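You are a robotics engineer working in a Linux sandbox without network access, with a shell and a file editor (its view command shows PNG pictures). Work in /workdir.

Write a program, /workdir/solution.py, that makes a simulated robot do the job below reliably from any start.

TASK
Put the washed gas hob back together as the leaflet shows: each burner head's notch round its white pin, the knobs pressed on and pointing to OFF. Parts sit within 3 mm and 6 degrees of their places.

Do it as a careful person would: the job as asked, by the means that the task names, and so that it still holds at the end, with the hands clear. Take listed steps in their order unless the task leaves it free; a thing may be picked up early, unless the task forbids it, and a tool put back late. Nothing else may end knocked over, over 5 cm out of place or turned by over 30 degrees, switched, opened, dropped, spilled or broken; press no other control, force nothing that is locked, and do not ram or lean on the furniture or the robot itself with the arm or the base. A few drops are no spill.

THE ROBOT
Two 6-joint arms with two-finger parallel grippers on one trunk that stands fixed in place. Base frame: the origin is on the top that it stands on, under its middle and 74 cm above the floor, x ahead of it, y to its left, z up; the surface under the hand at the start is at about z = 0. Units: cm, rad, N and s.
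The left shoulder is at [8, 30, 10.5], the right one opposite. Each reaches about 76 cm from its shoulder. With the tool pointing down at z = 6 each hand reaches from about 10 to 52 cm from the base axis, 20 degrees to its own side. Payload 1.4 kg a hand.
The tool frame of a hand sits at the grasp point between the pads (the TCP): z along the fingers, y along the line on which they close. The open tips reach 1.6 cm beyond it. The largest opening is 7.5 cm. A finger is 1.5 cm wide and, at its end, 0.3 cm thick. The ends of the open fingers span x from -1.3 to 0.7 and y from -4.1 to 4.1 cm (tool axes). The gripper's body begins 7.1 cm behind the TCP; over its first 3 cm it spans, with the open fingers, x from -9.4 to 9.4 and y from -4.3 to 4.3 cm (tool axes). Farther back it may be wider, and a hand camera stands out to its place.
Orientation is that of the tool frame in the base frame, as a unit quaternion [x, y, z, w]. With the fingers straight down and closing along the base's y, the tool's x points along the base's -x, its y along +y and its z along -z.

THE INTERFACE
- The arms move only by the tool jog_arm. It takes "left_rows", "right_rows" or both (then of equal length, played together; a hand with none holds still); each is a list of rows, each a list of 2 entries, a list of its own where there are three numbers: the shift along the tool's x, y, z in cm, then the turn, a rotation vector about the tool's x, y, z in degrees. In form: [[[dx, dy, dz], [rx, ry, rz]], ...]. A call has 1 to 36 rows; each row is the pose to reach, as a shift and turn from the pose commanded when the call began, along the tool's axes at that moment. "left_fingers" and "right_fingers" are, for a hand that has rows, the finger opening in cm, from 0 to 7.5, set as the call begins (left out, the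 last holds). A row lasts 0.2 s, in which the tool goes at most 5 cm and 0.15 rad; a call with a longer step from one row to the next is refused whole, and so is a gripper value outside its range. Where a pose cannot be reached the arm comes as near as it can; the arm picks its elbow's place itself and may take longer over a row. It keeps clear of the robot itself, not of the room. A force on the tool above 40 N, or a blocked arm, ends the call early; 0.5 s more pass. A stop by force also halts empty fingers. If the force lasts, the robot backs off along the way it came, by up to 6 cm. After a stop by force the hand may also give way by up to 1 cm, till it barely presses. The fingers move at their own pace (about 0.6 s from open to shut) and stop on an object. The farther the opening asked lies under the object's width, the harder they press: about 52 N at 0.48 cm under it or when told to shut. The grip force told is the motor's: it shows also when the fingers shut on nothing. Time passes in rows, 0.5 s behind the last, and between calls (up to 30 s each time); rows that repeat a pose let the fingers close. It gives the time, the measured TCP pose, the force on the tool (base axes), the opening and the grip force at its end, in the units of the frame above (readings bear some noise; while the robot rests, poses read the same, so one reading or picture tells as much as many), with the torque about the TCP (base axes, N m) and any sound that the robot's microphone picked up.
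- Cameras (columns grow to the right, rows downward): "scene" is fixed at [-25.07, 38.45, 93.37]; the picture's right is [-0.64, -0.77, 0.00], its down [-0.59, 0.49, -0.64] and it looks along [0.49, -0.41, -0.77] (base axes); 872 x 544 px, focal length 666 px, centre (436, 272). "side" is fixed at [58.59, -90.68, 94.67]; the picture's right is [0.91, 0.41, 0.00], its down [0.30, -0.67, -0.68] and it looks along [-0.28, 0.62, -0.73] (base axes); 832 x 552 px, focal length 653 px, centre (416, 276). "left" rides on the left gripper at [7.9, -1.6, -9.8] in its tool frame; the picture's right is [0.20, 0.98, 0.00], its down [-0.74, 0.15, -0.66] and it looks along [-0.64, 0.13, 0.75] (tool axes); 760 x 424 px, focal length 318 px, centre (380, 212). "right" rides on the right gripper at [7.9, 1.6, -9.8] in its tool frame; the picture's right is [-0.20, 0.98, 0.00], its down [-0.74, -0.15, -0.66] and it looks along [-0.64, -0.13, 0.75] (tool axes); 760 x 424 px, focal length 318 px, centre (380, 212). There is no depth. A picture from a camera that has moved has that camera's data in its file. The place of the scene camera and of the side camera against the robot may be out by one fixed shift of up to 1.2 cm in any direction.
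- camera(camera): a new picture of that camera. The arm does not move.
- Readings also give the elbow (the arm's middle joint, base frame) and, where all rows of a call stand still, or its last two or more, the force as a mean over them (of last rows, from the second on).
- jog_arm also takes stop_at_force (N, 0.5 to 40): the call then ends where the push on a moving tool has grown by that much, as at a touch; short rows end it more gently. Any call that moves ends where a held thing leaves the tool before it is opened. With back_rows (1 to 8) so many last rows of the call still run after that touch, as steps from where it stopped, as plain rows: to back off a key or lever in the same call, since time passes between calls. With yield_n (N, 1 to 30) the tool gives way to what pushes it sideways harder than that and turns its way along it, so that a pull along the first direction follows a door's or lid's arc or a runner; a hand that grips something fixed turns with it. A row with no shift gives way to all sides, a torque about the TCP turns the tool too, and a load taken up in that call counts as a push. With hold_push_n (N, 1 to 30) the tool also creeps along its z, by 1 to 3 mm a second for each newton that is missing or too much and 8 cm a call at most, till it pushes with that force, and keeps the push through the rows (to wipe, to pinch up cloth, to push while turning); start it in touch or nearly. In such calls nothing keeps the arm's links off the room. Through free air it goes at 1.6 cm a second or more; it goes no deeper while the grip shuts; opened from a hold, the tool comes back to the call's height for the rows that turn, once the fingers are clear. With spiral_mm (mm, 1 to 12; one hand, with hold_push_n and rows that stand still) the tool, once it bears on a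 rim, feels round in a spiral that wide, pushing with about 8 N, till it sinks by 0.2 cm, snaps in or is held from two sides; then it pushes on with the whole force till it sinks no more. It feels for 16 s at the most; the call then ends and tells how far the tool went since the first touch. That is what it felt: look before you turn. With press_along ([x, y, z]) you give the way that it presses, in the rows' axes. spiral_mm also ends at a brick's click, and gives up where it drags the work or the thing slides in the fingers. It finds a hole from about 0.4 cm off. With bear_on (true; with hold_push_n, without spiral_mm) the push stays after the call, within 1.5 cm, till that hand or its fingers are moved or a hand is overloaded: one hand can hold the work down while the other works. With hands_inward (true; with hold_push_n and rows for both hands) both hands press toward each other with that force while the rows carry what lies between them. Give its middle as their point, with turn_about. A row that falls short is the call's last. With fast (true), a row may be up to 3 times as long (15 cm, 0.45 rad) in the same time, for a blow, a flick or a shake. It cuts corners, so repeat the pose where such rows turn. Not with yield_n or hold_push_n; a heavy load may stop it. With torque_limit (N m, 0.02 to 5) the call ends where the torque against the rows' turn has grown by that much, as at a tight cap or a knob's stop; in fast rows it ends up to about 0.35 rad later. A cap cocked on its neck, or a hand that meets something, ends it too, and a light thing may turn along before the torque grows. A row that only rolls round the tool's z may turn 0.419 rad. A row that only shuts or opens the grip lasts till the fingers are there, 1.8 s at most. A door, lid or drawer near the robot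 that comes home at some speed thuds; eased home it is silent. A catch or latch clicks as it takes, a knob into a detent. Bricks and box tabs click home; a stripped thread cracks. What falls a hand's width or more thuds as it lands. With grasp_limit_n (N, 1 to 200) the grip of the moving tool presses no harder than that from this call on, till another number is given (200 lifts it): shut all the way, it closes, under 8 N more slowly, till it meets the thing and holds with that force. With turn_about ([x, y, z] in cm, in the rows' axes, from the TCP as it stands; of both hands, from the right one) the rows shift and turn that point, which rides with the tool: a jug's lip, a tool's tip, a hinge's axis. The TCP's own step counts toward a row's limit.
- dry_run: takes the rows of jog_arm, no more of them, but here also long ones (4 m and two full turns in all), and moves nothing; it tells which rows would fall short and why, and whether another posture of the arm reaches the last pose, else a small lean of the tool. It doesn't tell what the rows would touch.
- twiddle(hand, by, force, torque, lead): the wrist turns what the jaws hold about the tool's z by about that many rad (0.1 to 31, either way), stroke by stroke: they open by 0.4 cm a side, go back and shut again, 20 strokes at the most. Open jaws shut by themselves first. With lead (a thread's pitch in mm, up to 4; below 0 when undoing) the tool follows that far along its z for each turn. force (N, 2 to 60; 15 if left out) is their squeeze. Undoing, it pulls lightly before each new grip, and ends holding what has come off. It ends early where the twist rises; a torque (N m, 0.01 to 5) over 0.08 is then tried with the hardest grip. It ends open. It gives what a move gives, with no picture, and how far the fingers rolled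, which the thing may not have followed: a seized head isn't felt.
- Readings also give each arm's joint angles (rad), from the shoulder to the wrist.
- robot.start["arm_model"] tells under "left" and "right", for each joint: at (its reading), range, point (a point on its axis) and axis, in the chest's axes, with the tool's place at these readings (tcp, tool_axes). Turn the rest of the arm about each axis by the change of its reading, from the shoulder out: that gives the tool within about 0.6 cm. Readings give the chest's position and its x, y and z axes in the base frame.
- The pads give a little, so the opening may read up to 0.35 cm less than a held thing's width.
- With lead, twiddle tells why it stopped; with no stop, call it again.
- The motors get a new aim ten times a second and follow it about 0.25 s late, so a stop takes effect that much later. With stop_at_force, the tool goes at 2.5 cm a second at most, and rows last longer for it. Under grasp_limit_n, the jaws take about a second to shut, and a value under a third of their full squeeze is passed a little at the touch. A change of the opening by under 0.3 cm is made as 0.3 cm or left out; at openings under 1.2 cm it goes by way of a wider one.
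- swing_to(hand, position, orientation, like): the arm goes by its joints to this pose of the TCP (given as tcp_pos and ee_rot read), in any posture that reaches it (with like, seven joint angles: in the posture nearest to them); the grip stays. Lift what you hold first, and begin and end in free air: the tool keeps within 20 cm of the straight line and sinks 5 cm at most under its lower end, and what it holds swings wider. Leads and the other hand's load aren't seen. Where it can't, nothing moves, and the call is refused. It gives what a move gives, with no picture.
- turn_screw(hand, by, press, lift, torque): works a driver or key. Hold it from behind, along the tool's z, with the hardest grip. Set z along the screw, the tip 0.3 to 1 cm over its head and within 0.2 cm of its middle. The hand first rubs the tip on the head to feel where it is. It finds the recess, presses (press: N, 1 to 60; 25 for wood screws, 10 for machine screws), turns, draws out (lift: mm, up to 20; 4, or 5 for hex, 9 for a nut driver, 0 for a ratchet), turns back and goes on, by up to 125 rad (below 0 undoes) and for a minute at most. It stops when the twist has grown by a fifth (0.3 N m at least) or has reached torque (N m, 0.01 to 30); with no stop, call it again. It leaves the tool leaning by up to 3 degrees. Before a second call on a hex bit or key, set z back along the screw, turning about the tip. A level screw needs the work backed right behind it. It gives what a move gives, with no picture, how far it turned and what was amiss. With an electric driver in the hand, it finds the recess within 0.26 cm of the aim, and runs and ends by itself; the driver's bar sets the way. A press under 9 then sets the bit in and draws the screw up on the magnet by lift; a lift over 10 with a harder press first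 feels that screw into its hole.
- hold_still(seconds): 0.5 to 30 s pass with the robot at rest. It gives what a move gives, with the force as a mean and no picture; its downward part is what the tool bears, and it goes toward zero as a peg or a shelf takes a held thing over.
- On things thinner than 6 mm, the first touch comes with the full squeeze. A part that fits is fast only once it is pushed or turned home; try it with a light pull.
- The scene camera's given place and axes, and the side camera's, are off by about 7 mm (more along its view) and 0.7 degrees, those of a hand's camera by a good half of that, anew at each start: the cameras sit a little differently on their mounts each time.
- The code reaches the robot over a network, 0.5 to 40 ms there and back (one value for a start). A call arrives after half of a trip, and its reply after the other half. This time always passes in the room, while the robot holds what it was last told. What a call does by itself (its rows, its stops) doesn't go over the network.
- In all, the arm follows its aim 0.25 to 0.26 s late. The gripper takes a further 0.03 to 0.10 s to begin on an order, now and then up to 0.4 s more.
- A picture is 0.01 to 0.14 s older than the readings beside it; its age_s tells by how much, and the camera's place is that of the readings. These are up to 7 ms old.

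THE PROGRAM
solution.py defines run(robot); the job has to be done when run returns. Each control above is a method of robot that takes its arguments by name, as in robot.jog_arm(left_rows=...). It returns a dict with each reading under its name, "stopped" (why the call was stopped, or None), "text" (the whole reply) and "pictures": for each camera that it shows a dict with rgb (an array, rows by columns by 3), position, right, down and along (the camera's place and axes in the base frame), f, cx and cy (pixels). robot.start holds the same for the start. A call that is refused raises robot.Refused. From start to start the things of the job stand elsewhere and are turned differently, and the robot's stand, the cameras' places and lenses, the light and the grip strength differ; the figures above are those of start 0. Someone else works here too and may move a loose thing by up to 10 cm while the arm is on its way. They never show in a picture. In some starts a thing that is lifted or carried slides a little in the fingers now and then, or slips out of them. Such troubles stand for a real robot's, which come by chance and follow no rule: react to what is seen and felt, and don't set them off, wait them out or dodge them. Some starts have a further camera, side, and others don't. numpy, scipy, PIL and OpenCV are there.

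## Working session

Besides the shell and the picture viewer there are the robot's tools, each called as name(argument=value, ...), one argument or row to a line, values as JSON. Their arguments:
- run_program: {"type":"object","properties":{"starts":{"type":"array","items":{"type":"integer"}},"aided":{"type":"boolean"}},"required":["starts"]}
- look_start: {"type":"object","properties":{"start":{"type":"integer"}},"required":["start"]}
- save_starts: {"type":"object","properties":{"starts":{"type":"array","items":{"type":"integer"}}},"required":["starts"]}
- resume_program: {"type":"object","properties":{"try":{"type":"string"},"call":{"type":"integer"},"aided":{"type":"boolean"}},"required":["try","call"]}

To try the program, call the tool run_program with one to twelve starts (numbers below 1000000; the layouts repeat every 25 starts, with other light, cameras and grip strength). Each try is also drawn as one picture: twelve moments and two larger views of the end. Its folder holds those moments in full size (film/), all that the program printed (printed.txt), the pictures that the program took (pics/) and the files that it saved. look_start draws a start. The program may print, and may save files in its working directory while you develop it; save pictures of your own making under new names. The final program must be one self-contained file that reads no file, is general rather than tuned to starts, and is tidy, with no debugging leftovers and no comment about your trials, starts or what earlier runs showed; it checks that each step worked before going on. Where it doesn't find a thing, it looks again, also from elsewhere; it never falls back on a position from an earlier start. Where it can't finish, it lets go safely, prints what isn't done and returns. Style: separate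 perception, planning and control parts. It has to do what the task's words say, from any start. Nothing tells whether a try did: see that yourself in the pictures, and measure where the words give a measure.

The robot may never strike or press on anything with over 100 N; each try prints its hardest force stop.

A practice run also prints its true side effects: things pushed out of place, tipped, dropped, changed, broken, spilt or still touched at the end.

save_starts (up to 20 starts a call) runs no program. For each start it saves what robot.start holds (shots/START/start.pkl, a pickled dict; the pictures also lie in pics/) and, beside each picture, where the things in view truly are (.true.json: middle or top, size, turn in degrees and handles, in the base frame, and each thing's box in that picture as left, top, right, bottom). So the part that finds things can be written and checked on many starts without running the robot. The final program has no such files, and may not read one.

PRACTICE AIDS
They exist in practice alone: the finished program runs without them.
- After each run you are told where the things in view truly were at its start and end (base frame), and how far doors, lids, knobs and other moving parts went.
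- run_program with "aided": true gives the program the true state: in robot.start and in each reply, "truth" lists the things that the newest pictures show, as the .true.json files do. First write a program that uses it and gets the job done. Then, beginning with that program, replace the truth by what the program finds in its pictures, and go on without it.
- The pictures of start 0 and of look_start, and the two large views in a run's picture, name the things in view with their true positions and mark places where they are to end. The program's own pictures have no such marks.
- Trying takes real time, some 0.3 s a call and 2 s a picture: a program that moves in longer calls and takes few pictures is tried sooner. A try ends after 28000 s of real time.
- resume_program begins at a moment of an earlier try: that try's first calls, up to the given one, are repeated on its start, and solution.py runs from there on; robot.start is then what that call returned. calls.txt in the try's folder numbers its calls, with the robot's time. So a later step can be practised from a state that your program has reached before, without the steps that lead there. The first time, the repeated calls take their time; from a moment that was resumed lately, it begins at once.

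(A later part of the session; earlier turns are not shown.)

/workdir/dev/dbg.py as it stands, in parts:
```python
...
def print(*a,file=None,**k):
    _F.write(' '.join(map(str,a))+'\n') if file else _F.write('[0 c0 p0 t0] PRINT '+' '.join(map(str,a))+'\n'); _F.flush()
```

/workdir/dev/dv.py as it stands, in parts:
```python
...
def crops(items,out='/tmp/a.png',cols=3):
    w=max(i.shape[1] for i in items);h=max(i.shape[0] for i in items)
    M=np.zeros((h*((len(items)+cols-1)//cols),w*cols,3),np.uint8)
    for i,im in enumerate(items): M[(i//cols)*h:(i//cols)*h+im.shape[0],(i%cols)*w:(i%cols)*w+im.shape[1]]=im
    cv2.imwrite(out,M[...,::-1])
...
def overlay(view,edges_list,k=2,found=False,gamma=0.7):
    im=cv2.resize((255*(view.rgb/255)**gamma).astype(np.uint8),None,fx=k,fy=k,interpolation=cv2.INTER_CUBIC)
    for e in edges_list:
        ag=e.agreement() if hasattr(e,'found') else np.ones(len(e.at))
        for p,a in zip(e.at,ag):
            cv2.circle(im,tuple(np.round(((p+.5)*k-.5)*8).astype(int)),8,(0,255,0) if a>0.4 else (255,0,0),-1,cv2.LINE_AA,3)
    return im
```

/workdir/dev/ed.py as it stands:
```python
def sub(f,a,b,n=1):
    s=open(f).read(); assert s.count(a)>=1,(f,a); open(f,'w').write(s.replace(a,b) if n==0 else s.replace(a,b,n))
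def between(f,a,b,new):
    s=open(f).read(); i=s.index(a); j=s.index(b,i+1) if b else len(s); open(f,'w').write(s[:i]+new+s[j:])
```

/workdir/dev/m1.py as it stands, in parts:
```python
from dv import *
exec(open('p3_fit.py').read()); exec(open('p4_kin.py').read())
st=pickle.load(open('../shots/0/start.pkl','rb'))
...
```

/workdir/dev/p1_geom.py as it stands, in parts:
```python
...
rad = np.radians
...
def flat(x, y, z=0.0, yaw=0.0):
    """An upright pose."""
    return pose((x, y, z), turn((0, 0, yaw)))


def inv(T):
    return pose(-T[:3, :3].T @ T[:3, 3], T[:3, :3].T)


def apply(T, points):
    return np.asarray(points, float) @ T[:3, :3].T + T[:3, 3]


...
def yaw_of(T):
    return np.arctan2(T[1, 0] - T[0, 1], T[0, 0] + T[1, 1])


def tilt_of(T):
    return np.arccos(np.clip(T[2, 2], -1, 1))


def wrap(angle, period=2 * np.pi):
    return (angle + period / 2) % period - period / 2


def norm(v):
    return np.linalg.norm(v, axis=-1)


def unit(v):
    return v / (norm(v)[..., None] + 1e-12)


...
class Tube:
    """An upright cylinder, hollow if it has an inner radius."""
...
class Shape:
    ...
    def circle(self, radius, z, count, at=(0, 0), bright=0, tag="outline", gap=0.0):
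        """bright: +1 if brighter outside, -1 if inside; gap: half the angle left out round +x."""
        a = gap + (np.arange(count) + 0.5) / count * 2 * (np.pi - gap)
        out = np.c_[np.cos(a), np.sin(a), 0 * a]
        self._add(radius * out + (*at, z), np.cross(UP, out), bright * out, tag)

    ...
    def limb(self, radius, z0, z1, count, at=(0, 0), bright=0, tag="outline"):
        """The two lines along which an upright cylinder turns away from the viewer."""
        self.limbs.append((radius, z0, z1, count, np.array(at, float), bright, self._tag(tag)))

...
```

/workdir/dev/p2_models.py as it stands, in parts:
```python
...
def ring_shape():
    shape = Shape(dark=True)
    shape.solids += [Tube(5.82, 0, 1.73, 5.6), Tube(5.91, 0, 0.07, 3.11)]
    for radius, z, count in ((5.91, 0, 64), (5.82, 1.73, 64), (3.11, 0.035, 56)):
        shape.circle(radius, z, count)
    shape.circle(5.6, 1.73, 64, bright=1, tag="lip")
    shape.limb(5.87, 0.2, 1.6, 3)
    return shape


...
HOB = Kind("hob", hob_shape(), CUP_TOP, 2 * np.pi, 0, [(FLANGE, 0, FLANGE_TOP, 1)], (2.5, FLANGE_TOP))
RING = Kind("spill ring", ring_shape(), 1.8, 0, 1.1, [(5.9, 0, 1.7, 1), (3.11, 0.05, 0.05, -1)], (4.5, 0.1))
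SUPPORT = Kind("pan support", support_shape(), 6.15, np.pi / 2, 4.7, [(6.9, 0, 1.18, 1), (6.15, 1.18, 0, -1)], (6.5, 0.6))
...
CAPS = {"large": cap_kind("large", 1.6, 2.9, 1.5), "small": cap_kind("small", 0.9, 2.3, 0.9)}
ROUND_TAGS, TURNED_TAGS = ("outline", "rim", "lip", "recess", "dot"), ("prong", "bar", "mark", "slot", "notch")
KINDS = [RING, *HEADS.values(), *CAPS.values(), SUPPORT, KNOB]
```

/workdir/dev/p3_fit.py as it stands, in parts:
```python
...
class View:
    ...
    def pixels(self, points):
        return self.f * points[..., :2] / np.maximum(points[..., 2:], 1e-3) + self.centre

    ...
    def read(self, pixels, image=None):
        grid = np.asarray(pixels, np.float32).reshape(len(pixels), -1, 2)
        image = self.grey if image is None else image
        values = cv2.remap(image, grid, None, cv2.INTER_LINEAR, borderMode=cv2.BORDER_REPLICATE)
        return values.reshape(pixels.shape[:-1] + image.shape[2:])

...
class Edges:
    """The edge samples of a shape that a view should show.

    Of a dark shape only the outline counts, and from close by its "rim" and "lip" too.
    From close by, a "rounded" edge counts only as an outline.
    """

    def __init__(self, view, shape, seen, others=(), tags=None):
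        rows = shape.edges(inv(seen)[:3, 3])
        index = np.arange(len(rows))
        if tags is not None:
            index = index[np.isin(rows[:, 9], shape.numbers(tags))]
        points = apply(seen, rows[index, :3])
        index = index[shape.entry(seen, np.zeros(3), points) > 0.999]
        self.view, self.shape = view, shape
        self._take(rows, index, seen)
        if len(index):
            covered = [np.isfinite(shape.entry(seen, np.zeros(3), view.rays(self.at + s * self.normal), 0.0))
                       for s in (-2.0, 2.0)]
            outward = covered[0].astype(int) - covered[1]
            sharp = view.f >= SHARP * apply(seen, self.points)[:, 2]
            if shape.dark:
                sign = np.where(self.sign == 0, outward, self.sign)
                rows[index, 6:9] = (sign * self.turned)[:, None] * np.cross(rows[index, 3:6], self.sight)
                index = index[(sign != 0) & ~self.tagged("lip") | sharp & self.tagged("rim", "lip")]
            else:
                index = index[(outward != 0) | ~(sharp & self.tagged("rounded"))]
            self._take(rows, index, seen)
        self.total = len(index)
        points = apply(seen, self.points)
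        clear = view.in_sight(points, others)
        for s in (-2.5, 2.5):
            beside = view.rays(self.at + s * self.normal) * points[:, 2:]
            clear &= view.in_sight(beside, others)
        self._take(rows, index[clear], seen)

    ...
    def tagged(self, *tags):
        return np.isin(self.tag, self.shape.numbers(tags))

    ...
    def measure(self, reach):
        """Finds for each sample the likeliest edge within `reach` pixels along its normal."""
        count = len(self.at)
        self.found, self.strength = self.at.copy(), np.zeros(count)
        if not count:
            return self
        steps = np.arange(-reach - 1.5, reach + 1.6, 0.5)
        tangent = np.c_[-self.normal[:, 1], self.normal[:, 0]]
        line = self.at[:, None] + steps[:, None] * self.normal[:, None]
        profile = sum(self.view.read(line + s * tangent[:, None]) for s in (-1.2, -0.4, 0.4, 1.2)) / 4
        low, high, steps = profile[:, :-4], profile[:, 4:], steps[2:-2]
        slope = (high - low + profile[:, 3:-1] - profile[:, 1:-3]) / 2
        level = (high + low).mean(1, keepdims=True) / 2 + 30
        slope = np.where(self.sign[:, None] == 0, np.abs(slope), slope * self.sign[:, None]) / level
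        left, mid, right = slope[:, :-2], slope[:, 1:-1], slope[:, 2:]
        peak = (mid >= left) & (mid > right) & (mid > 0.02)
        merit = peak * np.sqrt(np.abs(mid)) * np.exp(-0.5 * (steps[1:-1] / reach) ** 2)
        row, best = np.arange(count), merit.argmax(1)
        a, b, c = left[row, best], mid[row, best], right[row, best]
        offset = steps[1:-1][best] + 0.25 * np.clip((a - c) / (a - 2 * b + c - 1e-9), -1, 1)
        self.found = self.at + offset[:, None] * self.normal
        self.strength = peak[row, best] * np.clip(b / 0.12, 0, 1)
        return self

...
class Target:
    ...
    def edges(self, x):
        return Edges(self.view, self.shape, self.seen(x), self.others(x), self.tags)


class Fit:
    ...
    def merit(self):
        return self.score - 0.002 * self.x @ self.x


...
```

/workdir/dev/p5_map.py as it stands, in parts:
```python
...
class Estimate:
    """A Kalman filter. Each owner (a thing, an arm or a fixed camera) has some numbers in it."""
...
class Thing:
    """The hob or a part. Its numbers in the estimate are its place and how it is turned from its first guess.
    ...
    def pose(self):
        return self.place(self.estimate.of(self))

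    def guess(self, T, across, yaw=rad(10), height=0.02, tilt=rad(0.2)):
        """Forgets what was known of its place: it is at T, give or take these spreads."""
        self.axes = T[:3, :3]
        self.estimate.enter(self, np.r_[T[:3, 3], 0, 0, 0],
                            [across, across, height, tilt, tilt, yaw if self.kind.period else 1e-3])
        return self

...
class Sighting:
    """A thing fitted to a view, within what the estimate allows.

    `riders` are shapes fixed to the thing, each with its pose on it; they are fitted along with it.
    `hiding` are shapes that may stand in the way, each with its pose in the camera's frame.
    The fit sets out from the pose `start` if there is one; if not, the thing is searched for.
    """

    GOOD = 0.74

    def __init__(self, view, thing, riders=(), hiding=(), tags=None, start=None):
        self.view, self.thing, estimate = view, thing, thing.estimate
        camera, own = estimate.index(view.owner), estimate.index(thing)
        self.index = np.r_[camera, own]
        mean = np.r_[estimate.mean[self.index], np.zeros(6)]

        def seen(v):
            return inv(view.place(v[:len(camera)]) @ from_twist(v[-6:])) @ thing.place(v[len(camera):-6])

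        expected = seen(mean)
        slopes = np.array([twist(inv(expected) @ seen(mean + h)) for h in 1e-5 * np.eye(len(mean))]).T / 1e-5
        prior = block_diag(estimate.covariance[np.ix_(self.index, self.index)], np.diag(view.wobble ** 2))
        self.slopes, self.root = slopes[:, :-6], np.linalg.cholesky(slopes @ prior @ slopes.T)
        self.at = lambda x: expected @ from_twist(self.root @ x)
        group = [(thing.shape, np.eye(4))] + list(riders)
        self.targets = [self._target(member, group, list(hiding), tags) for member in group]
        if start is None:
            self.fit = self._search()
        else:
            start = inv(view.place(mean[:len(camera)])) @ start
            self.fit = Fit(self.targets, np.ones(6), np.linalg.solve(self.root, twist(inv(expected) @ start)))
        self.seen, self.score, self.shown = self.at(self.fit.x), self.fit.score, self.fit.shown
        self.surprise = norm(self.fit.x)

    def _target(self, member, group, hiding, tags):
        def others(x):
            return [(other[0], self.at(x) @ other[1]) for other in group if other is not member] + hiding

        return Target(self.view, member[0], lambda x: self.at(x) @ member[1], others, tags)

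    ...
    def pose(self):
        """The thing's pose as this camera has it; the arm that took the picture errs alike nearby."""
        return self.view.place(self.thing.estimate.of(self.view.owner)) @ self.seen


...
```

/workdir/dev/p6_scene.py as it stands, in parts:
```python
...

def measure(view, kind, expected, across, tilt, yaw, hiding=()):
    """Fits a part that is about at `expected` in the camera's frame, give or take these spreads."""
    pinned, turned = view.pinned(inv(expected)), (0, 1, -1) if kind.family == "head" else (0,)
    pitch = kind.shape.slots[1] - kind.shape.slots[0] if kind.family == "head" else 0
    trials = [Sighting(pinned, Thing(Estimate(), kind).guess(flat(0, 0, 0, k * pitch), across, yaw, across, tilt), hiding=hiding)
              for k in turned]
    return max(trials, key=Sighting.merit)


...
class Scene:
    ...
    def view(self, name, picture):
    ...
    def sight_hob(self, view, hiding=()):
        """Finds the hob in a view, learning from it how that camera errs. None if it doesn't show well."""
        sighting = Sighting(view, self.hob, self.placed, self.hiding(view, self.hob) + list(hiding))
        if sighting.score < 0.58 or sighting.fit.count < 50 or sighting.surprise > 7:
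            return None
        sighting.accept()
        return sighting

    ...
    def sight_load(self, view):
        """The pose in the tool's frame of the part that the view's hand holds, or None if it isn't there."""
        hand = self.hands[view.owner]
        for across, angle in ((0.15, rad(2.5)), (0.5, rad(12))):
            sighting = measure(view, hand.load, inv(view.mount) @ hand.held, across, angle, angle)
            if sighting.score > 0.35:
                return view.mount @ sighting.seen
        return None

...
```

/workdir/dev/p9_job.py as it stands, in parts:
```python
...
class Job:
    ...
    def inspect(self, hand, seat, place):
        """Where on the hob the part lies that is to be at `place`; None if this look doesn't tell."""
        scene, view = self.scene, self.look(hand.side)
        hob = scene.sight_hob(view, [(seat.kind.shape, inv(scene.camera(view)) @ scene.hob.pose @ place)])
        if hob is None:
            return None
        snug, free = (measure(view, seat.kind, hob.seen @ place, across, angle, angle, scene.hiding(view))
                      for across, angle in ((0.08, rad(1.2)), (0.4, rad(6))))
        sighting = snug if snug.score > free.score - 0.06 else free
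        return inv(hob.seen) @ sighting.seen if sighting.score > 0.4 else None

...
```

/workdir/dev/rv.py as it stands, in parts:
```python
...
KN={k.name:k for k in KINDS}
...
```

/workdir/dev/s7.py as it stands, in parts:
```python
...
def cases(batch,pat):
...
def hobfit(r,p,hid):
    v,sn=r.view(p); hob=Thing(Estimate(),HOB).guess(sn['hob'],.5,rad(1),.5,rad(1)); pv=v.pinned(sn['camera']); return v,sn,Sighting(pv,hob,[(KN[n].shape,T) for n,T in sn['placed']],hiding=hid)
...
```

```bash
cd /workdir/dev; cat > /tmp/e.py <<'E'
from ed import *
sub('p3_fit.py','''                sign = np.where(self.sign == 0, outward, self.sign)
''','''                sign = np.where(self.sign == 0, outward, self.sign)
                lip = self.tagged("lip") & ((rows[index, 6:9] * self.sight).sum(1) > 0.1)
''')
sub('p3_fit.py','''sharp & self.tagged("rim", "lip")]''','''sharp & (self.tagged("rim") | lip)]''')
sub('p3_fit.py','''and from close by its "rim" and "lip" too.''','''and from close by its "rim" and the far side of its "lip" too.''')
E
PYTHONPATH=. python3 /tmp/e.py; cat > s8.py <<'E'
from s7 import *
for fam in sys.argv[2:]:
  rows=[]
  for r,n,p,seat,mode,at,tilt,yaw in cases(sys.argv[1],fam):
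    sn=r.snaps[p-1]; h=sn['hand']; K=seat.kind
    if n==3 and fam!='ring' and sys.argv[1]=='017': continue
    pl=seat.pose@flat(0,0,0,rad(90*round(yaw/90))) if K is SUPPORT else seat.pose
    exp=inv(h['mount'])@h['held'] if mode=='gauge' else inv(sn['camera'])@sn['hob']@pl
    v,sn,hs=hobfit(r,p,[(K.shape,exp)]); S=hs.seen@pl; o=[]
    hid=[(HOB.shape,hs.seen)]+[(KN[a].shape,hs.seen@T) for a,T in sn['placed']]
    for e,a,g in ((exp if mode=='gauge' else S,.15,2.5),(S,.4,6)):
        s=measure(v,K,e,a,rad(g),rad(g),hid); T=inv(S)@s.seen; o+=[s.score,*(T[:3,3]-at),np.degrees(tilt_of(T))-tilt,wrap(np.degrees(yaw_of(T))-yaw,90) if K.period else 0]
    if at[2]<1.5: rows.append([n,p,mode=='gauge',hs.score,*at,tilt,wrap(yaw,90)*bool(K.period),*o])
  R=np.array(rows); print(fam,len(R)); print(' mean',R[:,3:].mean(0)); print(' sd  ',R[:,3:].std(0))
  for x in R[(np.abs(R[:,10:13]-R[:,10:13].mean(0)).max(1)>.2)|(np.abs(R[:,16:19]-R[:,16:19].mean(0)).max(1)>.25)|(R[:,13]>2)|(R[:,7]>1.5)|(np.abs(R[:,14])>2.5)]: print('   ',x)
E
python3 s8.py 017 ring head > /tmp/o1 & python3 s8.py 017 cap support knob > /tmp/o2; wait; cat /tmp/o1 /tmp/o2
```

```text
ring 62
 mean [ 0.82  0.04  0.01  0.05  0.34  0.    0.67 -0.04 -0.02 -0.06  0.14  0.    0.68 -0.04 -0.01 -0.06  0.32  0.  ]
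 sd   [0.05 0.12 0.09 0.15 0.84 0.   0.06 0.16 0.07 0.08 0.72 0.   0.06 0.13 0.09 0.08 0.61 0.  ]
    [10.   19.    1.    0.86  0.    0.07  0.19  2.   -0.    0.62 -0.07 -0.08 -0.09 -0.2   0.    0.63  0.12  0.02 -0.2   0.63  0.  ]
    [ 2.   31.    0.    0.79  0.04 -0.12 -0.01  0.    0.    0.7  -0.11  0.05 -0.04  0.58  0.    0.73  0.25  0.25 -0.23  1.2   0.  ]
    [ 3.   23.    1.    0.85 -0.    0.06  0.2   2.   -0.    0.67 -0.02 -0.09 -0.15 -0.04  0.    0.68 -0.06 -0.06 -0.1  -0.52  0.  ]
    [ 3.   25.    1.    0.86 -0.3  -0.04  0.7   2.   -0.    0.56  0.45  0.1  -0.3  -1.28  0.    0.56  0.3   0.15 -0.25 -1.17  0.  ]
    [ 3.   27.    1.    0.87 -0.4  -0.04  0.8   2.   -0.    0.53  0.54  0.25 -0.34 -0.85  0.    0.58  0.36  0.11 -0.28 -1.42  0.  ]
    [ 3.   28.    0.    0.86 -0.4   0.06  0.5   5.   -0.    0.57  0.46 -0.11 -0.15 -3.9   0.    0.67  0.02 -0.13 -0.09 -0.1   0.  ]
    [ 6.   25.    1.    0.77 -0.03 -0.09  0.09  1.    0.    0.61  0.41  0.2  -0.31  0.73  0.    0.6  -0.05  0.02 -0.02 -0.38  0.  ]
    [ 6.   33.    1.    0.78 -0.03  0.01  0.09  0.    0.    0.64  0.23  0.09 -0.3   2.17  0.    0.64  0.24  0.09 -0.26  2.2   0.  ]
    [ 7.   17.    1.    0.81 -0.03  0.02 -0.01  0.    0.    0.67  0.01 -0.06 -0.03  0.22  0.    0.69  0.31  0.11 -0.26  1.69  0.  ]
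    [ 7.   20.    1.    0.79 -0.03 -0.08  0.19  2.    0.    0.68  0.35  0.09 -0.24 -1.19  0.    0.67  0.01 -0.01 -0.13 -0.52  0.  ]
    [ 7.   24.    1.    0.79 -0.03  0.12  0.09  1.    0.    0.66  0.22  0.05 -0.22  1.79  0.    0.66  0.02 -0.12 -0.08  0.37  0.  ]
head 48
 mean [ 0.74 -0.06 -0.04  0.2   0.15 -0.02  0.91  0.07  0.04 -0.01  0.41  0.08  0.91  0.07  0.04 -0.01  0.4   0.07]
 sd   [0.06 0.08 0.06 0.31 0.35 0.32 0.02 0.09 0.07 0.06 0.56 0.44 0.02 0.09 0.07 0.06 0.55 0.44]
    [11.   56.    1.    0.66 -0.07 -0.1   0.01  1.   -0.11  0.89 -0.17 -0.05 -0.07 -0.18  0.66  0.89 -0.17 -0.05 -0.07 -0.17  0.66]
    [11.   57.    0.    0.64 -0.07 -0.1   0.01  0.   -0.11  0.9  -0.15 -0.05 -0.17  1.38  0.78  0.9  -0.15 -0.05 -0.17  1.31  0.79]
    [ 2.   39.    1.    0.58 -0.04  0.02  0.03  1.    0.07  0.91 -0.19 -0.2  -0.09 -0.29  0.64  0.91 -0.19 -0.2  -0.09 -0.28  0.64]
    [ 2.   40.    0.    0.58 -0.04  0.02  0.03  0.    0.07  0.88 -0.32 -0.2  -0.29  3.05  0.65  0.88 -0.32 -0.21 -0.3   2.99  0.63]
cap 22
 mean [ 0.72  0.04  0.01  0.11  0.32  0.    0.69 -0.08 -0.01 -0.11  0.33  0.    0.7  -0.08 -0.01 -0.07  0.68  0.  ]
 sd   [0.05 0.07 0.07 0.07 0.7  0.   0.09 0.05 0.06 0.07 1.01 0.   0.08 0.09 0.06 0.17 1.37 0.  ]
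    [ 0.   69.    0.    0.72  0.1  -0.01  0.06  0.    0.    0.69 -0.11  0.01 -0.11  0.12  0.    0.78  0.24  0.   -0.39  1.33  0.  ]
    [ 4.   62.    1.    0.72  0.05 -0.    0.26  3.   -0.    0.47 -0.04 -0.05 -0.26 -2.62  0.    0.5   0.   -0.03 -0.2  -1.1   0.  ]
    [ 7.   73.    0.    0.74  0.02  0.02  0.08  0.   -0.    0.53 -0.02 -0.04 -0.13  2.04  0.    0.58 -0.13  0.02  0.01  1.33  0.  ]
    [ 7.   81.    0.    0.79 -0.02  0.12  0.07  0.   -0.    0.59 -0.01 -0.06 -0.21  0.78  0.    0.63 -0.18  0.03  0.48  4.7   0.  ]
    [  9.   163.     0.     0.78  -0.05   0.15   0.06   0.     0.     0.62  -0.09  -0.15   0.09   2.38   0.     0.67  -0.13  -0.16   0.3    3.98   0.  ]
support 14
 mean [ 0.66  0.09 -0.08 -0.02  0.    0.29  0.71 -0.13  0.1  -0.08  0.34 -0.04  0.71 -0.13  0.1  -0.08  0.35 -0.04]
 sd   [0.05 0.11 0.1  0.01 0.   0.48 0.04 0.12 0.16 0.08 0.22 0.32 0.04 0.12 0.16 0.08 0.22 0.32]
    [ 2.   76.    0.    0.73  0.08 -0.26 -0.01  0.    0.07  0.72 -0.08  0.37 -0.06  0.26 -0.33  0.72 -0.08  0.37 -0.06  0.25 -0.32]
    [  5.   104.     1.     0.69   0.26   0.05  -0.01   0.    -0.14   0.74  -0.38  -0.15  -0.02   0.33   0.25   0.74  -0.38  -0.15  -0.02   0.34   0.25]
    [ 7.   89.    1.    0.63 -0.01  0.03 -0.01  0.    0.88  0.7  -0.05 -0.13 -0.12  0.64  0.38  0.7  -0.05 -0.13 -0.12  0.64  0.38]
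    [  7.   134.     1.     0.62   0.16   0.01  -0.     0.    -0.12   0.64  -0.05  -0.03  -0.3    0.94  -0.     0.64  -0.05  -0.03  -0.3    0.94  -0.  ]
knob 10
 mean [ 0.74  0.12 -0.    0.06  0.4  -0.54  0.87 -0.13 -0.   -0.05 -0.08  0.32  0.87 -0.13 -0.   -0.06 -0.04  0.32]
 sd   [0.03 0.03 0.03 0.05 0.49 0.51 0.03 0.03 0.04 0.04 0.51 0.43 0.03 0.03 0.04 0.05 0.53 0.44]
```

```bash
cd /workdir/dev; cat > /tmp/e.py <<'E'
from ed import *
sub('p2_models.py','''    for radius, z, count in ((5.91, 0, 64), (5.82, 1.73, 64), (3.11, 0.035, 56)):
        shape.circle(radius, z, count)
''','''    shape.circle(5.91, 0, 64)
    shape.circle(3.11, 0.035, 56)
    shape.circle(5.82, 1.73, 64, tag="brim")
''')
sub('p2_models.py','("outline", "rim", "lip",','("outline", "rim", "brim", "lip",')
between('p3_fit.py','''                lip = self.tagged("lip")''','''            else:
                index = index[(outward''','''                rows[index, 6:9] = (sign * self.turned)[:, None] * np.cross(rows[index, 3:6], self.sight)
                inner_wall = sharp & ((unit(self.points[:, :2]) * self.sight[:, :2]).sum(1) > 0.2)
                dropped = np.where(inner_wall, self.tagged("brim"), self.tagged("lip"))
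                index = index[((sign != 0) | sharp & self.tagged("rim")) & ~dropped]
''')
between('p3_fit.py','''    Of a dark shape only''','''    """

    def __init__(self, view, shape, seen, others''','''    Of a dark shape only the outline counts. From close by its "rim" does too, and where the black inner wall
    of a ring shows, its "lip" stands in for the fainter "brim". From close by, a "rounded" edge counts only
    as an outline.
''')
sub('p3_fit.py','''        row, best = np.arange(count), merit.argmax(1)
''','''        darker = np.minimum(low, high)[:, 1:-1] + 10
        merit *= np.where(self.tagged("lip")[:, None], darker.min(1, keepdims=True) / darker, 1) ** 2
        row, best = np.arange(count), merit.argmax(1)
''')
E
PYTHONPATH=. python3 /tmp/e.py; python3 s8.py 017 ring
```

```text
ring 62
 mean [ 0.82  0.04  0.01  0.05  0.34  0.    0.64 -0.02 -0.02 -0.08  0.59  0.    0.68  0.02 -0.01 -0.11  1.24  0.  ]
 sd   [0.04 0.12 0.09 0.15 0.84 0.   0.07 0.18 0.07 0.09 0.83 0.   0.07 0.2  0.14 0.09 1.09 0.  ]
    [ 1.   24.    0.    0.79  0.01 -0.1  -0.01  0.    0.    0.64 -0.02  0.01 -0.1   0.25  0.    0.7   0.33  0.2  -0.27  1.55  0.  ]
    [ 1.   25.    0.    0.81  0.01 -0.1  -0.01  0.    0.    0.76 -0.12  0.04 -0.12  2.24  0.    0.79 -0.12  0.04 -0.13  2.89  0.  ]
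    [10.   19.    1.    0.86  0.    0.07  0.19  2.   -0.    0.59 -0.05 -0.1  -0.11 -0.04  0.    0.63 -0.04 -0.09 -0.12  0.04  0.  ]
    [10.   20.    0.    0.89  0.    0.07 -0.01  0.   -0.    0.7  -0.03 -0.13 -0.11  0.17  0.    0.75  0.57 -0.18 -0.36  2.1   0.  ]
    [ 2.   30.    1.    0.83  0.04 -0.12 -0.01  0.    0.    0.53 -0.1   0.07 -0.05  0.36  0.    0.59  0.2   0.4  -0.21  1.73  0.  ]
    [ 2.   32.    0.    0.82  0.04 -0.12 -0.01  0.    0.    0.66  0.06  0.21 -0.14  2.56  0.    0.75 -0.31  0.13 -0.04  3.14  0.  ]
    [ 3.   23.    1.    0.85 -0.    0.06  0.2   2.   -0.    0.62  0.33 -0.01 -0.25 -1.31  0.    0.67  0.55  0.04 -0.33 -1.09  0.  ]
    [ 3.   25.    1.    0.86 -0.3  -0.04  0.7   2.   -0.    0.49  0.52  0.09 -0.31 -1.35  0.    0.51  0.39  0.29 -0.1  -0.01  0.  ]
    [ 3.   27.    1.    0.87 -0.4  -0.04  0.8   2.   -0.    0.48  0.71  0.05 -0.35  0.05  0.    0.52  0.37  0.32 -0.11  0.78  0.  ]
    [ 3.   28.    0.    0.86 -0.4   0.06  0.5   5.   -0.    0.66  0.09 -0.16 -0.15 -0.05  0.    0.7   0.02 -0.13 -0.1  -0.17  0.  ]
    [ 6.   25.    1.    0.77 -0.03 -0.09  0.09  1.    0.    0.6   0.62 -0.09 -0.37  1.09  0.    0.59  0.09  0.09 -0.17  1.54  0.  ]
    [ 6.   33.    1.    0.78 -0.03  0.01  0.09  0.    0.    0.63  0.22  0.08 -0.27  2.47  0.    0.61  0.2  -0.24 -0.22  2.01  0.  ]
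    [ 7.   17.    1.    0.81 -0.03  0.02 -0.01  0.    0.    0.63  0.04 -0.09 -0.07  0.09  0.    0.66  0.15 -0.28 -0.14  1.43  0.  ]
    [ 7.   20.    1.    0.79 -0.03 -0.08  0.19  2.    0.    0.63  0.35  0.09 -0.25 -1.17  0.    0.64  0.01 -0.   -0.13 -0.61  0.  ]
    [ 7.   24.    1.    0.79 -0.03  0.12  0.09  1.    0.    0.58  0.24  0.05 -0.21  1.92  0.    0.62  0.27 -0.05 -0.17  1.32  0.  ]
    [ 8.   19.    0.    0.82  0.03 -0.02 -0.01  0.    0.    0.6  -0.12 -0.05  0.    2.34  0.    0.76 -0.1  -0.07 -0.13  3.75  0.  ]
    [ 9.   27.    1.    0.76  0.02  0.07 -0.02  0.   -0.    0.64 -0.07 -0.02 -0.03  0.53  0.    0.64  0.58  0.24 -0.18  1.22  0.  ]
    [ 9.   28.    0.    0.8   0.02  0.07 -0.02  0.   -0.    0.57 -0.04 -0.04 -0.11  0.35  0.    0.67  0.33  0.13 -0.27  1.2   0.  ]
    [ 9.   36.    1.    0.83  0.09  0.19  0.02  0.    0.    0.67 -0.14 -0.11  0.01  0.59  0.    0.69  0.27 -0.44 -0.2   2.11  0.  ]
    [ 9.   38.    0.    0.84  0.02  0.12  0.02  0.    0.    0.8  -0.07 -0.07 -0.13  2.94  0.    0.81 -0.11 -0.07 -0.14  3.37  0.  ]
```

```bash
cd /workdir/dev; cat > s9.py <<'E'
from s7 import *
ims=[]
want=[(8,19),(10,20)]
for r,n,p,seat,mode,at,tilt,yaw in cases('017','ring'):
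    if (n,p) not in want: continue
    sn=r.snaps[p-1]; K=RING; pl=seat.pose; exp=inv(sn['camera'])@sn['hob']@pl
    v,sn,hs=hobfit(r,p,[(K.shape,exp)]); S=hs.seen@pl; hid=[(HOB.shape,hs.seen)]
    s=measure(v,K,S,.4,rad(6),rad(6),hid); e=Edges(v,K.shape,S,hid).measure(2)
    c=v.pixels(S[:3,3]).astype(int); k=2
    for E in (e,s.fit.edges[0]):
        im=overlay(v,[E],k,gamma=.7); ims.append(im[:(c[1]+125)*k,max(0,(c[0]-170)*k):(c[0]+170)*k][::-1,::-1])
crops(ims,cols=2)
E
python3 s9.py
```

```text
(no output)
```

View /tmp/a.png

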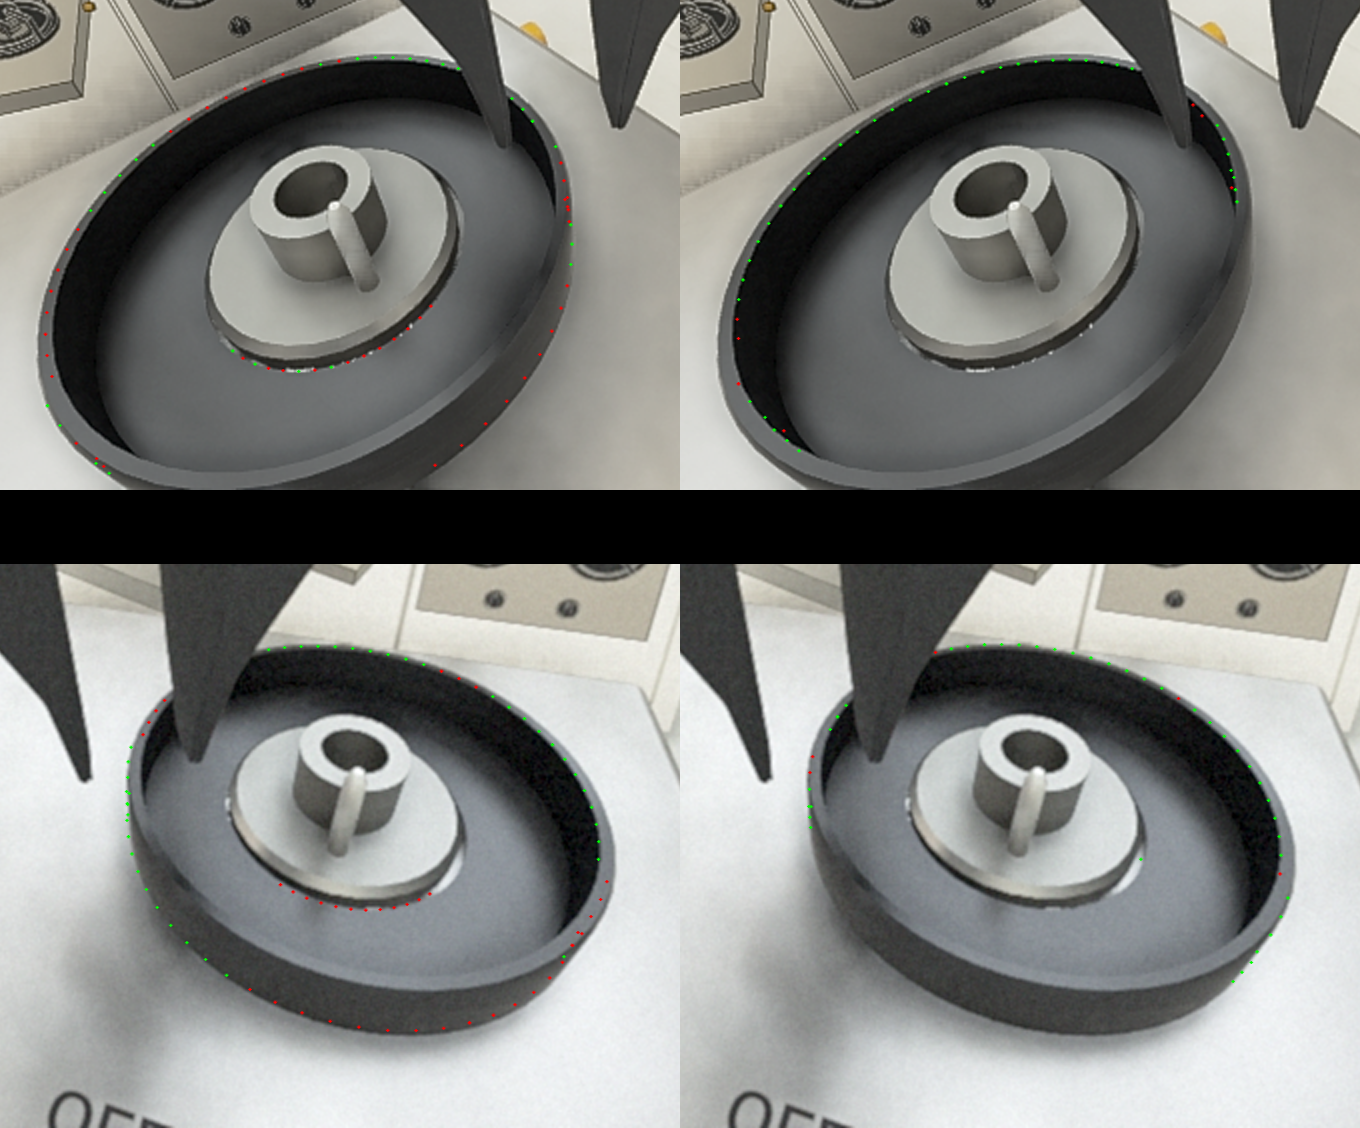

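```bash
cd /workdir/dev; cat > /tmp/e.py <<'E'
from ed import *
between('p2_models.py','''    shape.circle(5.82, 1.73, 64, tag="brim")''','''    shape.limb(5.87''','''    shape.circle(5.82, 1.73, 64, tag="rim")
    shape.circle(5.6, 1.73, 64, bright=1, tag="wall")
    shape.circle(5.6, 0.09, 64, bright=-1, tag="wall")
''')
sub('p2_models.py','"brim", "lip",','"wall",')
between('p3_fit.py','''                inner_wall = sharp''','''            else:
                index = index[(outward''','''                facing = (unit(self.points[:, :2]) * self.sight[:, :2]).sum(1) > 0.15
                index = index[np.where(self.tagged("wall"), sharp & facing, (sign != 0) | sharp & self.tagged("rim"))]
''')
between('p3_fit.py','''    Of a dark shape only''','''    """

    def __init__(self, view, shape, seen, others''','''    Of a dark shape only the outline counts, and from close by its "rim" and the edges of an inner "wall" too.
    From close by, a "rounded" edge counts only as an outline.
''')
between('p3_fit.py','''        darker = np.minimum''','''        row, best =''','')
between('p5_map.py','''def measure(view''',None,'''def measure(view, kind, expected, across, angle, hiding=()):
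    """Fits a part that is about at `expected` in the camera's frame, give or take these spreads.

    Its surroundings hide the same pieces of it wherever the fit takes it, so that it gains nothing by sinking.
    """
    pinned, hiding = view.pinned(inv(expected)), [(shape, inv(expected) @ T) for shape, T in hiding]
    turned = np.diff(kind.shape.slots[:2]) * (0, 1, -1) if kind.family == "head" else [0]
    parts = [Thing(Estimate(), kind).guess(flat(0, 0, 0, yaw), across, angle, across, angle) for yaw in turned]
    return max((Sighting(pinned, part, around=[(shape, inv(part.pose) @ T) for shape, T in hiding]) for part in parts),
               key=Sighting.merit)


''')
sub('p5_map.py','riders=(), hiding=(), tags=None','riders=(), around=(), hiding=(), tags=None')
sub('p5_map.py','''they are fitted along with it.
''','''they are fitted along with it.
    Shapes `around` it are given likewise, but only hide it.
''')
sub('p5_map.py','self._target(member, group, list(hiding), tags)','self._target(member, group + list(around), list(hiding), tags)')
sub('p6_scene.py','Sighting(view, self.hob, self.placed, self.hiding(view, self.hob) + list(hiding))','Sighting(view, self.hob, self.placed, hiding=self.hiding(view, self.hob) + list(hiding))')
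sub('p6_scene.py','across, angle, angle)','across, angle)')
sub('p9_job.py','across, angle, angle,','across, angle,')
sub('s8.py','rad(g),rad(g)','rad(g)')
E
PYTHONPATH=. python3 /tmp/e.py; python3 s8.py 017 ring head > /tmp/o1 & python3 s8.py 017 cap support knob > /tmp/o2; wait; cat /tmp/o1 /tmp/o2
```

```text
ring 62
 mean [ 0.82  0.04  0.01  0.05  0.34  0.    0.63 -0.04 -0.03 -0.06  0.34  0.    0.65 -0.01  0.   -0.09  0.71  0.  ]
 sd   [0.05 0.12 0.09 0.15 0.84 0.   0.05 0.17 0.07 0.11 0.54 0.   0.06 0.16 0.13 0.11 0.84 0.  ]
    [ 0.   24.    0.    0.89 -0.02  0.09 -0.02  0.   -0.    0.68 -0.1  -0.04  0.    0.38  0.    0.69  0.16 -0.26 -0.2   1.48  0.  ]
    [ 1.   24.    0.    0.79  0.01 -0.1  -0.01  0.    0.    0.64 -0.01  0.01 -0.08  0.4   0.    0.71  0.31  0.18 -0.22  1.55  0.  ]
    [10.   19.    1.    0.86  0.    0.07  0.19  2.   -0.    0.58 -0.06 -0.1  -0.07 -0.53  0.    0.57  0.19  0.02 -0.17  0.06  0.  ]
    [10.   28.    1.    0.88  0.09  0.17 -0.02  0.    0.    0.67 -0.22 -0.12 -0.14  2.3   0.    0.66 -0.29 -0.13 -0.09  2.08  0.  ]
    [ 2.   21.    1.    0.8   0.06  0.08 -0.02  0.   -0.    0.65 -0.2  -0.06 -0.15  2.52  0.    0.71  0.05 -0.19 -0.12  1.32  0.  ]
    [ 2.   32.    0.    0.83  0.04 -0.12 -0.01  0.    0.    0.69 -0.14  0.07 -0.01  0.36  0.    0.7  -0.27  0.1  -0.08  2.17  0.  ]
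    [ 3.   23.    1.    0.85 -0.    0.06  0.2   2.   -0.    0.58  0.01 -0.09 -0.14 -0.4   0.    0.59 -0.   -0.1  -0.14 -0.37  0.  ]
    [ 3.   25.    1.    0.86 -0.3  -0.04  0.7   2.   -0.    0.47  0.55 -0.07 -0.44 -0.43  0.    0.53  0.34  0.05 -0.24 -1.04  0.  ]
    [ 3.   27.    1.    0.87 -0.4  -0.04  0.8   2.   -0.    0.48  0.28 -0.11 -0.38  0.04  0.    0.48  0.23 -0.15 -0.29  0.41  0.  ]
    [ 3.   28.    0.    0.86 -0.4   0.06  0.5   5.   -0.    0.51  0.22 -0.24 -0.24  0.61  0.    0.59  0.18 -0.23 -0.22  0.56  0.  ]
    [ 3.   52.    0.    0.66  0.05 -0.04 -0.03  0.    0.    0.62  0.07  0.13 -0.04  0.84  0.    0.62  0.2   0.3  -0.12  1.17  0.  ]
    [ 4.   27.    1.    0.8   0.15 -0.1   0.08  0.    0.    0.67 -0.09  0.13 -0.12  0.21  0.    0.67  0.04  0.57 -0.28  1.22  0.  ]
    [ 6.   25.    1.    0.77 -0.03 -0.09  0.09  1.    0.    0.58  0.56 -0.1  -0.34  0.14  0.    0.59 -0.03 -0.01 -0.01 -0.17  0.  ]
    [ 6.   33.    1.    0.78 -0.03  0.01  0.09  0.    0.    0.59  0.39  0.04 -0.37  1.62  0.    0.62  0.29  0.1  -0.29  2.22  0.  ]
    [ 7.   17.    1.    0.81 -0.03  0.02 -0.01  0.    0.    0.62  0.02 -0.09 -0.01  0.4   0.    0.65  0.38  0.13 -0.28  1.9   0.  ]
    [ 7.   20.    1.    0.79 -0.03 -0.08  0.19  2.    0.    0.61  0.06  0.   -0.14 -0.71  0.    0.6  -0.02  0.01 -0.07 -0.65  0.  ]
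    [ 7.   24.    1.    0.79 -0.03  0.12  0.09  1.    0.    0.62  0.57 -0.18 -0.36  0.87  0.    0.64  0.34  0.1  -0.33  2.08  0.  ]
    [ 7.   37.    0.    0.85  0.07  0.12 -0.01  0.   -0.    0.68 -0.06 -0.   -0.02  0.23  0.    0.68  0.16 -0.25 -0.28  1.82  0.  ]
    [ 9.   36.    1.    0.81  0.09  0.19  0.02  0.    0.    0.64 -0.16 -0.11  0.01  0.48  0.    0.69  0.02 -0.26 -0.16  0.78  0.  ]
head 48
 mean [ 0.73 -0.06 -0.04  0.2   0.15 -0.02  0.91  0.08  0.03 -0.    0.41  0.09  0.91  0.08  0.03 -0.    0.4   0.09]
 sd   [0.05 0.08 0.06 0.31 0.35 0.32 0.02 0.09 0.07 0.05 0.57 0.44 0.02 0.09 0.07 0.06 0.56 0.44]
    [11.   56.    1.    0.63 -0.07 -0.1   0.01  1.   -0.11  0.89 -0.17 -0.05 -0.08 -0.14  0.68  0.89 -0.17 -0.05 -0.08 -0.13  0.68]
    [11.   57.    0.    0.65 -0.07 -0.1   0.01  0.   -0.11  0.9  -0.14 -0.04 -0.08  1.47  0.73  0.9  -0.14 -0.05 -0.07  1.38  0.74]
    [ 2.   39.    1.    0.57 -0.04  0.02  0.03  1.    0.07  0.91 -0.18 -0.23 -0.08 -0.36  0.76  0.91 -0.18 -0.23 -0.08 -0.35  0.76]
    [ 2.   40.    0.    0.58 -0.04  0.02  0.03  0.    0.07  0.88 -0.32 -0.2  -0.27  3.    0.67  0.88 -0.32 -0.21 -0.28  2.94  0.65]
cap 22
 mean [ 0.72  0.04  0.01  0.11  0.32  0.    0.69 -0.08 -0.01 -0.11  0.37  0.    0.7  -0.07 -0.01 -0.07  0.73  0.  ]
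 sd   [0.04 0.07 0.07 0.07 0.7  0.   0.09 0.05 0.06 0.06 0.98 0.   0.08 0.09 0.06 0.17 1.35 0.  ]
    [ 0.   69.    0.    0.73  0.1  -0.01  0.06  0.    0.    0.69 -0.11  0.02 -0.11  0.23  0.    0.78  0.25  0.01 -0.39  1.33  0.  ]
    [ 4.   62.    1.    0.66  0.05 -0.    0.26  3.   -0.    0.5  -0.05 -0.04 -0.25 -2.6   0.    0.51  0.   -0.03 -0.18 -1.11  0.  ]
    [ 7.   81.    0.    0.78 -0.02  0.12  0.07  0.   -0.    0.6  -0.02 -0.06 -0.2   0.77  0.    0.63 -0.18  0.04  0.49  4.67  0.  ]
    [  9.   163.     0.     0.77  -0.05   0.15   0.06   0.     0.     0.62  -0.09  -0.15   0.09   2.39   0.     0.67  -0.13  -0.16   0.3    4.02   0.  ]
support 14
 mean [ 0.67  0.09 -0.08 -0.02  0.    0.29  0.71 -0.12  0.1  -0.04  0.31  0.03  0.72 -0.12  0.1  -0.04  0.33  0.02]
 sd   [0.05 0.11 0.1  0.01 0.   0.48 0.04 0.13 0.16 0.05 0.16 0.38 0.04 0.13 0.16 0.05 0.18 0.38]
    [ 2.   76.    0.    0.74  0.08 -0.26 -0.01  0.    0.07  0.72 -0.08  0.36 -0.06  0.28 -0.32  0.72 -0.08  0.37 -0.06  0.27 -0.31]
    [  5.   104.     1.     0.71   0.26   0.05  -0.01   0.    -0.14   0.74  -0.37  -0.15  -0.03   0.31   0.25   0.74  -0.37  -0.15  -0.03   0.32   0.25]
knob 10
 mean [ 0.74  0.12 -0.    0.06  0.4  -0.54  0.87 -0.13 -0.   -0.05 -0.08  0.33  0.87 -0.13 -0.   -0.06 -0.04  0.32]
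 sd   [0.03 0.03 0.03 0.05 0.49 0.51 0.03 0.03 0.04 0.04 0.52 0.43 0.03 0.03 0.04 0.05 0.54 0.44]Traceback (most recent call last):
  File "/tmp/e.py", line 17, in <module>
    between('p5_map.py','''def measure(view''',None,'''def measure(view, kind, expected, across, angle, hiding=()):
    ~~~~~~~^^^^^^^^^^^^^^^^^^^^^^^^^^^^^^^^^^^^^^^^^^^^^^^^^^^^^^^^^^^^^^^^^^^^^^^^^^^^^^^^^^^^^^^^^^^^^^^^^^^^^^^^
        """Fits a part that is about at `expected` in the camera's frame, give or take these spreads.
        ^^^^^^^^^^^^^^^^^^^^^^^^^^^^^^^^^^^^^^^^^^^^^^^^^^^^^^^^^^^^^^^^^^^^^^^^^^^^^^^^^^^^^^^^^^^^^
    ...<9 lines>...
    
    
    ''')
    ^^^^
  File "/workdir/dev/ed.py", line 4, in between
    s=open(f).read(); i=s.index(a); j=s.index(b,i+1) if b else len(s); open(f,'w').write(s[:i]+new+s[j:])
                        ~~~~~~~^^^
ValueError: substring not found
```

```bash
cd /workdir/dev; grep -n "def measure(view" p*.py; python3 - <<'E'
s=open('/tmp/e.py').read(); i=s.index("between('p5_map.py','''def measure(view''',None")
s="from ed import *\n"+s[i:].replace("between('p5_map.py','''def measure(view''',None","between('p6_scene.py','''def measure(view''','def plausible'")
open('/tmp/e.py','w').write(s)
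E
PYTHONPATH=. python3 /tmp/e.py; cat > s10.py <<'E'
from s7 import *
# mean radial residual of each ring circle after a pose fit, in cm, by facing
acc={}
for r,n,p,seat,mode,at,tilt,yaw in cases('017','ring'):
    if mode!='inspect' or tilt: continue
    sn=r.snaps[p-1]; K=RING; pl=seat.pose; exp=inv(sn['camera'])@sn['hob']@pl
    v,sn,hs=hobfit(r,p,[(K.shape,exp)]); S=hs.seen@pl; hid=[(HOB.shape,hs.seen)]
    s=measure(v,K,S,.08,rad(.3),hid); e=Edges(v,K.shape,s.seen,hid).measure(4)
    out=unit(e.points*(1,1,0)); px=((v.pixels(apply(s.seen,e.points+.01*out))-e.at)*e.normal).sum(1)/.01
    d=((e.found-e.at)*e.normal).sum(1)/px; f=(out*e.sight).sum(1)
    for P,x,w,ff in zip(e.points,d,e.strength,f): acc.setdefault((round(norm(P[:2]),2),round(P[2],2),int(np.digitize(ff,[-.3,.15,.5]))),[]).append((x,w))
for k in sorted(acc):
    a=np.array(acc[k]); g=a[a[:,1]>.3,0]
    if len(a)>20: print(np.array(k),len(a),'strength %.2f'%a[:,1].mean(),np.quantile(g,[.1,.25,.5,.75,.9]) if len(g) else '')
E
python3 s10.py
```

```text
p6_scene.py:32:def measure(view, kind, expected, across, tilt, yaw, hiding=()):
[3.11 0.04 0.  ] 322 strength 0.12 [-0.04 -0.02 -0.    0.01  0.03]
[3.11 0.04 1.  ] 138 strength 0.71 [-0.02 -0.    0.01  0.03  0.04]
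[5.6  0.09 2.  ] 271 strength 0.95 [-0.11 -0.1  -0.08 -0.06 -0.04]
[5.6  0.09 3.  ] 522 strength 0.75 [-0.27 -0.09 -0.    0.03  0.06]
[5.6  1.73 2.  ] 247 strength 1.00 [-0.07 -0.06 -0.05 -0.04  0.19]
[5.6  1.73 3.  ] 534 strength 1.00 [-0.04 -0.02  0.21  0.23  0.24]
[5.82 1.73 0.  ] 290 strength 0.95 [-0.02 -0.02 -0.01 -0.   -0.  ]
[5.82 1.73 1.  ] 293 strength 0.96 [-0.02 -0.01  0.05  0.08  0.11]
[5.82 1.73 2.  ] 262 strength 1.00 [-0.01 -0.    0.    0.02  0.03]
[5.82 1.73 3.  ] 529 strength 1.00 [-0.01  0.    0.01  0.02  0.04]
[5.87 0.43 1.  ] 42 strength 1.00 [0.01 0.01 0.02 0.03 0.04]
[5.87 0.9  1.  ] 43 strength 1.00 [0.01 0.02 0.03 0.03 0.04]
[5.87 1.37 1.  ] 43 strength 1.00 [0.02 0.02 0.03 0.04 0.04]
[5.91 0.   0.  ] 218 strength 0.98 [0.01 0.01 0.02 0.03 0.04]
[5.91 0.   1.  ] 298 strength 0.98 [-0.03 -0.01  0.01  0.02  0.05]
```

```bash
cd /workdir/dev; cat > /tmp/e.py <<'E'
from ed import *
sub('p2_models.py','''    shape.circle(5.6, 1.73, 64, bright=1, tag="wall")
    shape.circle(5.6, 0.09, 64, bright=-1, tag="wall")
''','''    shape.circle(5.55, 1.73, 96, bright=1, tag="lip")
    shape.circle(5.54, 0.09, 64, bright=-1, tag="floor")
''')
sub('p2_models.py','Tube(5.82, 0, 1.73, 5.6)','Tube(5.82, 0, 1.73, 5.55)')
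sub('p2_models.py','"wall",','"lip", "floor",')
between('p3_fit.py','''                facing = (unit(self.points''','''            else:
                index = index[(outward''','''                facing = (unit(self.points[:, :2]) * self.sight[:, :2]).sum(1)
                wall = sharp & (facing > 0.1) & ((facing < 0.55) | self.tagged("floor"))
                index = index[np.where(self.tagged("lip", "floor"), wall, (sign != 0) | sharp & self.tagged("rim"))]
''')
sub('p3_fit.py','and the edges of an inner "wall" too.','and the "lip" and "floor" of an inner wall.')
E
PYTHONPATH=. python3 /tmp/e.py; python3 s8.py 017 ring > /tmp/o1 & python3 s8.py 017 cap support > /tmp/o2; wait; cat /tmp/o1 /tmp/o2
```

```text
ring 62
 mean [ 0.82  0.04  0.01  0.05  0.34  0.    0.66 -0.04 -0.03 -0.05  0.21  0.    0.64 -0.06 -0.02 -0.04  0.23  0.  ]
 sd   [0.04 0.12 0.09 0.15 0.84 0.   0.07 0.15 0.06 0.11 0.64 0.   0.08 0.14 0.09 0.1  0.63 0.  ]
    [10.   19.    1.    0.86  0.    0.07  0.19  2.   -0.    0.56 -0.06 -0.07 -0.14 -0.47  0.    0.57 -0.07 -0.1  -0.04 -0.49  0.  ]
    [ 3.   23.    1.    0.85 -0.    0.06  0.2   2.   -0.    0.62 -0.04 -0.07 -0.09 -0.72  0.    0.55 -0.04 -0.07 -0.09 -0.74  0.  ]
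    [ 3.   25.    1.    0.86 -0.3  -0.04  0.7   2.   -0.    0.45  0.49 -0.03 -0.56  2.    0.    0.5   0.49 -0.06 -0.48 -0.02  0.  ]
    [ 3.   27.    1.    0.87 -0.4  -0.04  0.8   2.   -0.    0.47  0.38 -0.05 -0.47  1.03  0.    0.55  0.59  0.02 -0.57 -0.72  0.  ]
    [ 3.   28.    0.    0.86 -0.4   0.06  0.5   5.   -0.    0.61  0.42 -0.11 -0.11 -3.45  0.    0.6   0.4  -0.12 -0.08 -3.39  0.  ]
    [ 4.   27.    1.    0.82  0.15 -0.1   0.08  0.    0.    0.73 -0.12  0.01 -0.05  0.77  0.    0.64  0.19  0.48 -0.2   1.35  0.  ]
    [ 6.   25.    1.    0.77 -0.03 -0.09  0.09  1.    0.    0.76  0.38  0.13 -0.29  0.35  0.    0.59 -0.04 -0.01  0.   -0.2   0.  ]
    [ 6.   33.    1.    0.78 -0.03  0.01  0.09  0.    0.    0.76  0.34  0.06 -0.32  1.13  0.    0.54 -0.04 -0.03 -0.12  0.54  0.  ]
    [ 7.   20.    1.    0.79 -0.03 -0.08  0.19  2.    0.    0.56  0.18  0.11 -0.27 -0.29  0.    0.55 -0.02  0.04 -0.15  0.34  0.  ]
    [ 7.   24.    1.    0.79 -0.03  0.12  0.09  1.    0.    0.77  0.16 -0.02 -0.2  -0.06  0.    0.61 -0.01 -0.1  -0.02  0.74  0.  ]
cap 22
 mean [ 0.75  0.04  0.01  0.11  0.32  0.    0.7  -0.08 -0.01 -0.12  0.3   0.    0.7  -0.08 -0.01 -0.1   0.44  0.  ]
 sd   [0.05 0.07 0.07 0.07 0.7  0.   0.09 0.05 0.05 0.07 0.89 0.   0.08 0.06 0.05 0.11 1.05 0.  ]
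    [ 4.   62.    1.    0.74  0.05 -0.    0.26  3.   -0.    0.5  -0.1  -0.04 -0.29 -2.46  0.    0.51 -0.07 -0.03 -0.19 -1.62  0.  ]
    [  9.   163.     0.     0.81  -0.05   0.15   0.06   0.     0.     0.62  -0.09  -0.16   0.09   2.34   0.     0.67  -0.13  -0.16   0.31   3.98   0.  ]
support 14
 mean [ 0.67  0.09 -0.08 -0.02  0.    0.29  0.71 -0.11  0.1  -0.06  0.31 -0.02  0.71 -0.11  0.1  -0.06  0.33 -0.04]
 sd   [0.05 0.11 0.1  0.01 0.   0.48 0.04 0.11 0.16 0.05 0.18 0.39 0.04 0.11 0.15 0.05 0.23 0.4 ]
    [ 2.   76.    0.    0.74  0.08 -0.26 -0.01  0.    0.07  0.72 -0.08  0.36 -0.06  0.27 -0.32  0.72 -0.08  0.36 -0.06  0.25 -0.29]
    [  5.   104.     1.     0.71   0.26   0.05  -0.01   0.    -0.14   0.74  -0.36  -0.13  -0.06   0.35   0.22   0.74  -0.36  -0.13  -0.07   0.36   0.22]
    [ 7.   89.    1.    0.63 -0.01  0.03 -0.01  0.    0.88  0.69 -0.02 -0.15 -0.12  0.82  0.91  0.72 -0.02 -0.13 -0.1   1.09  0.86]
```

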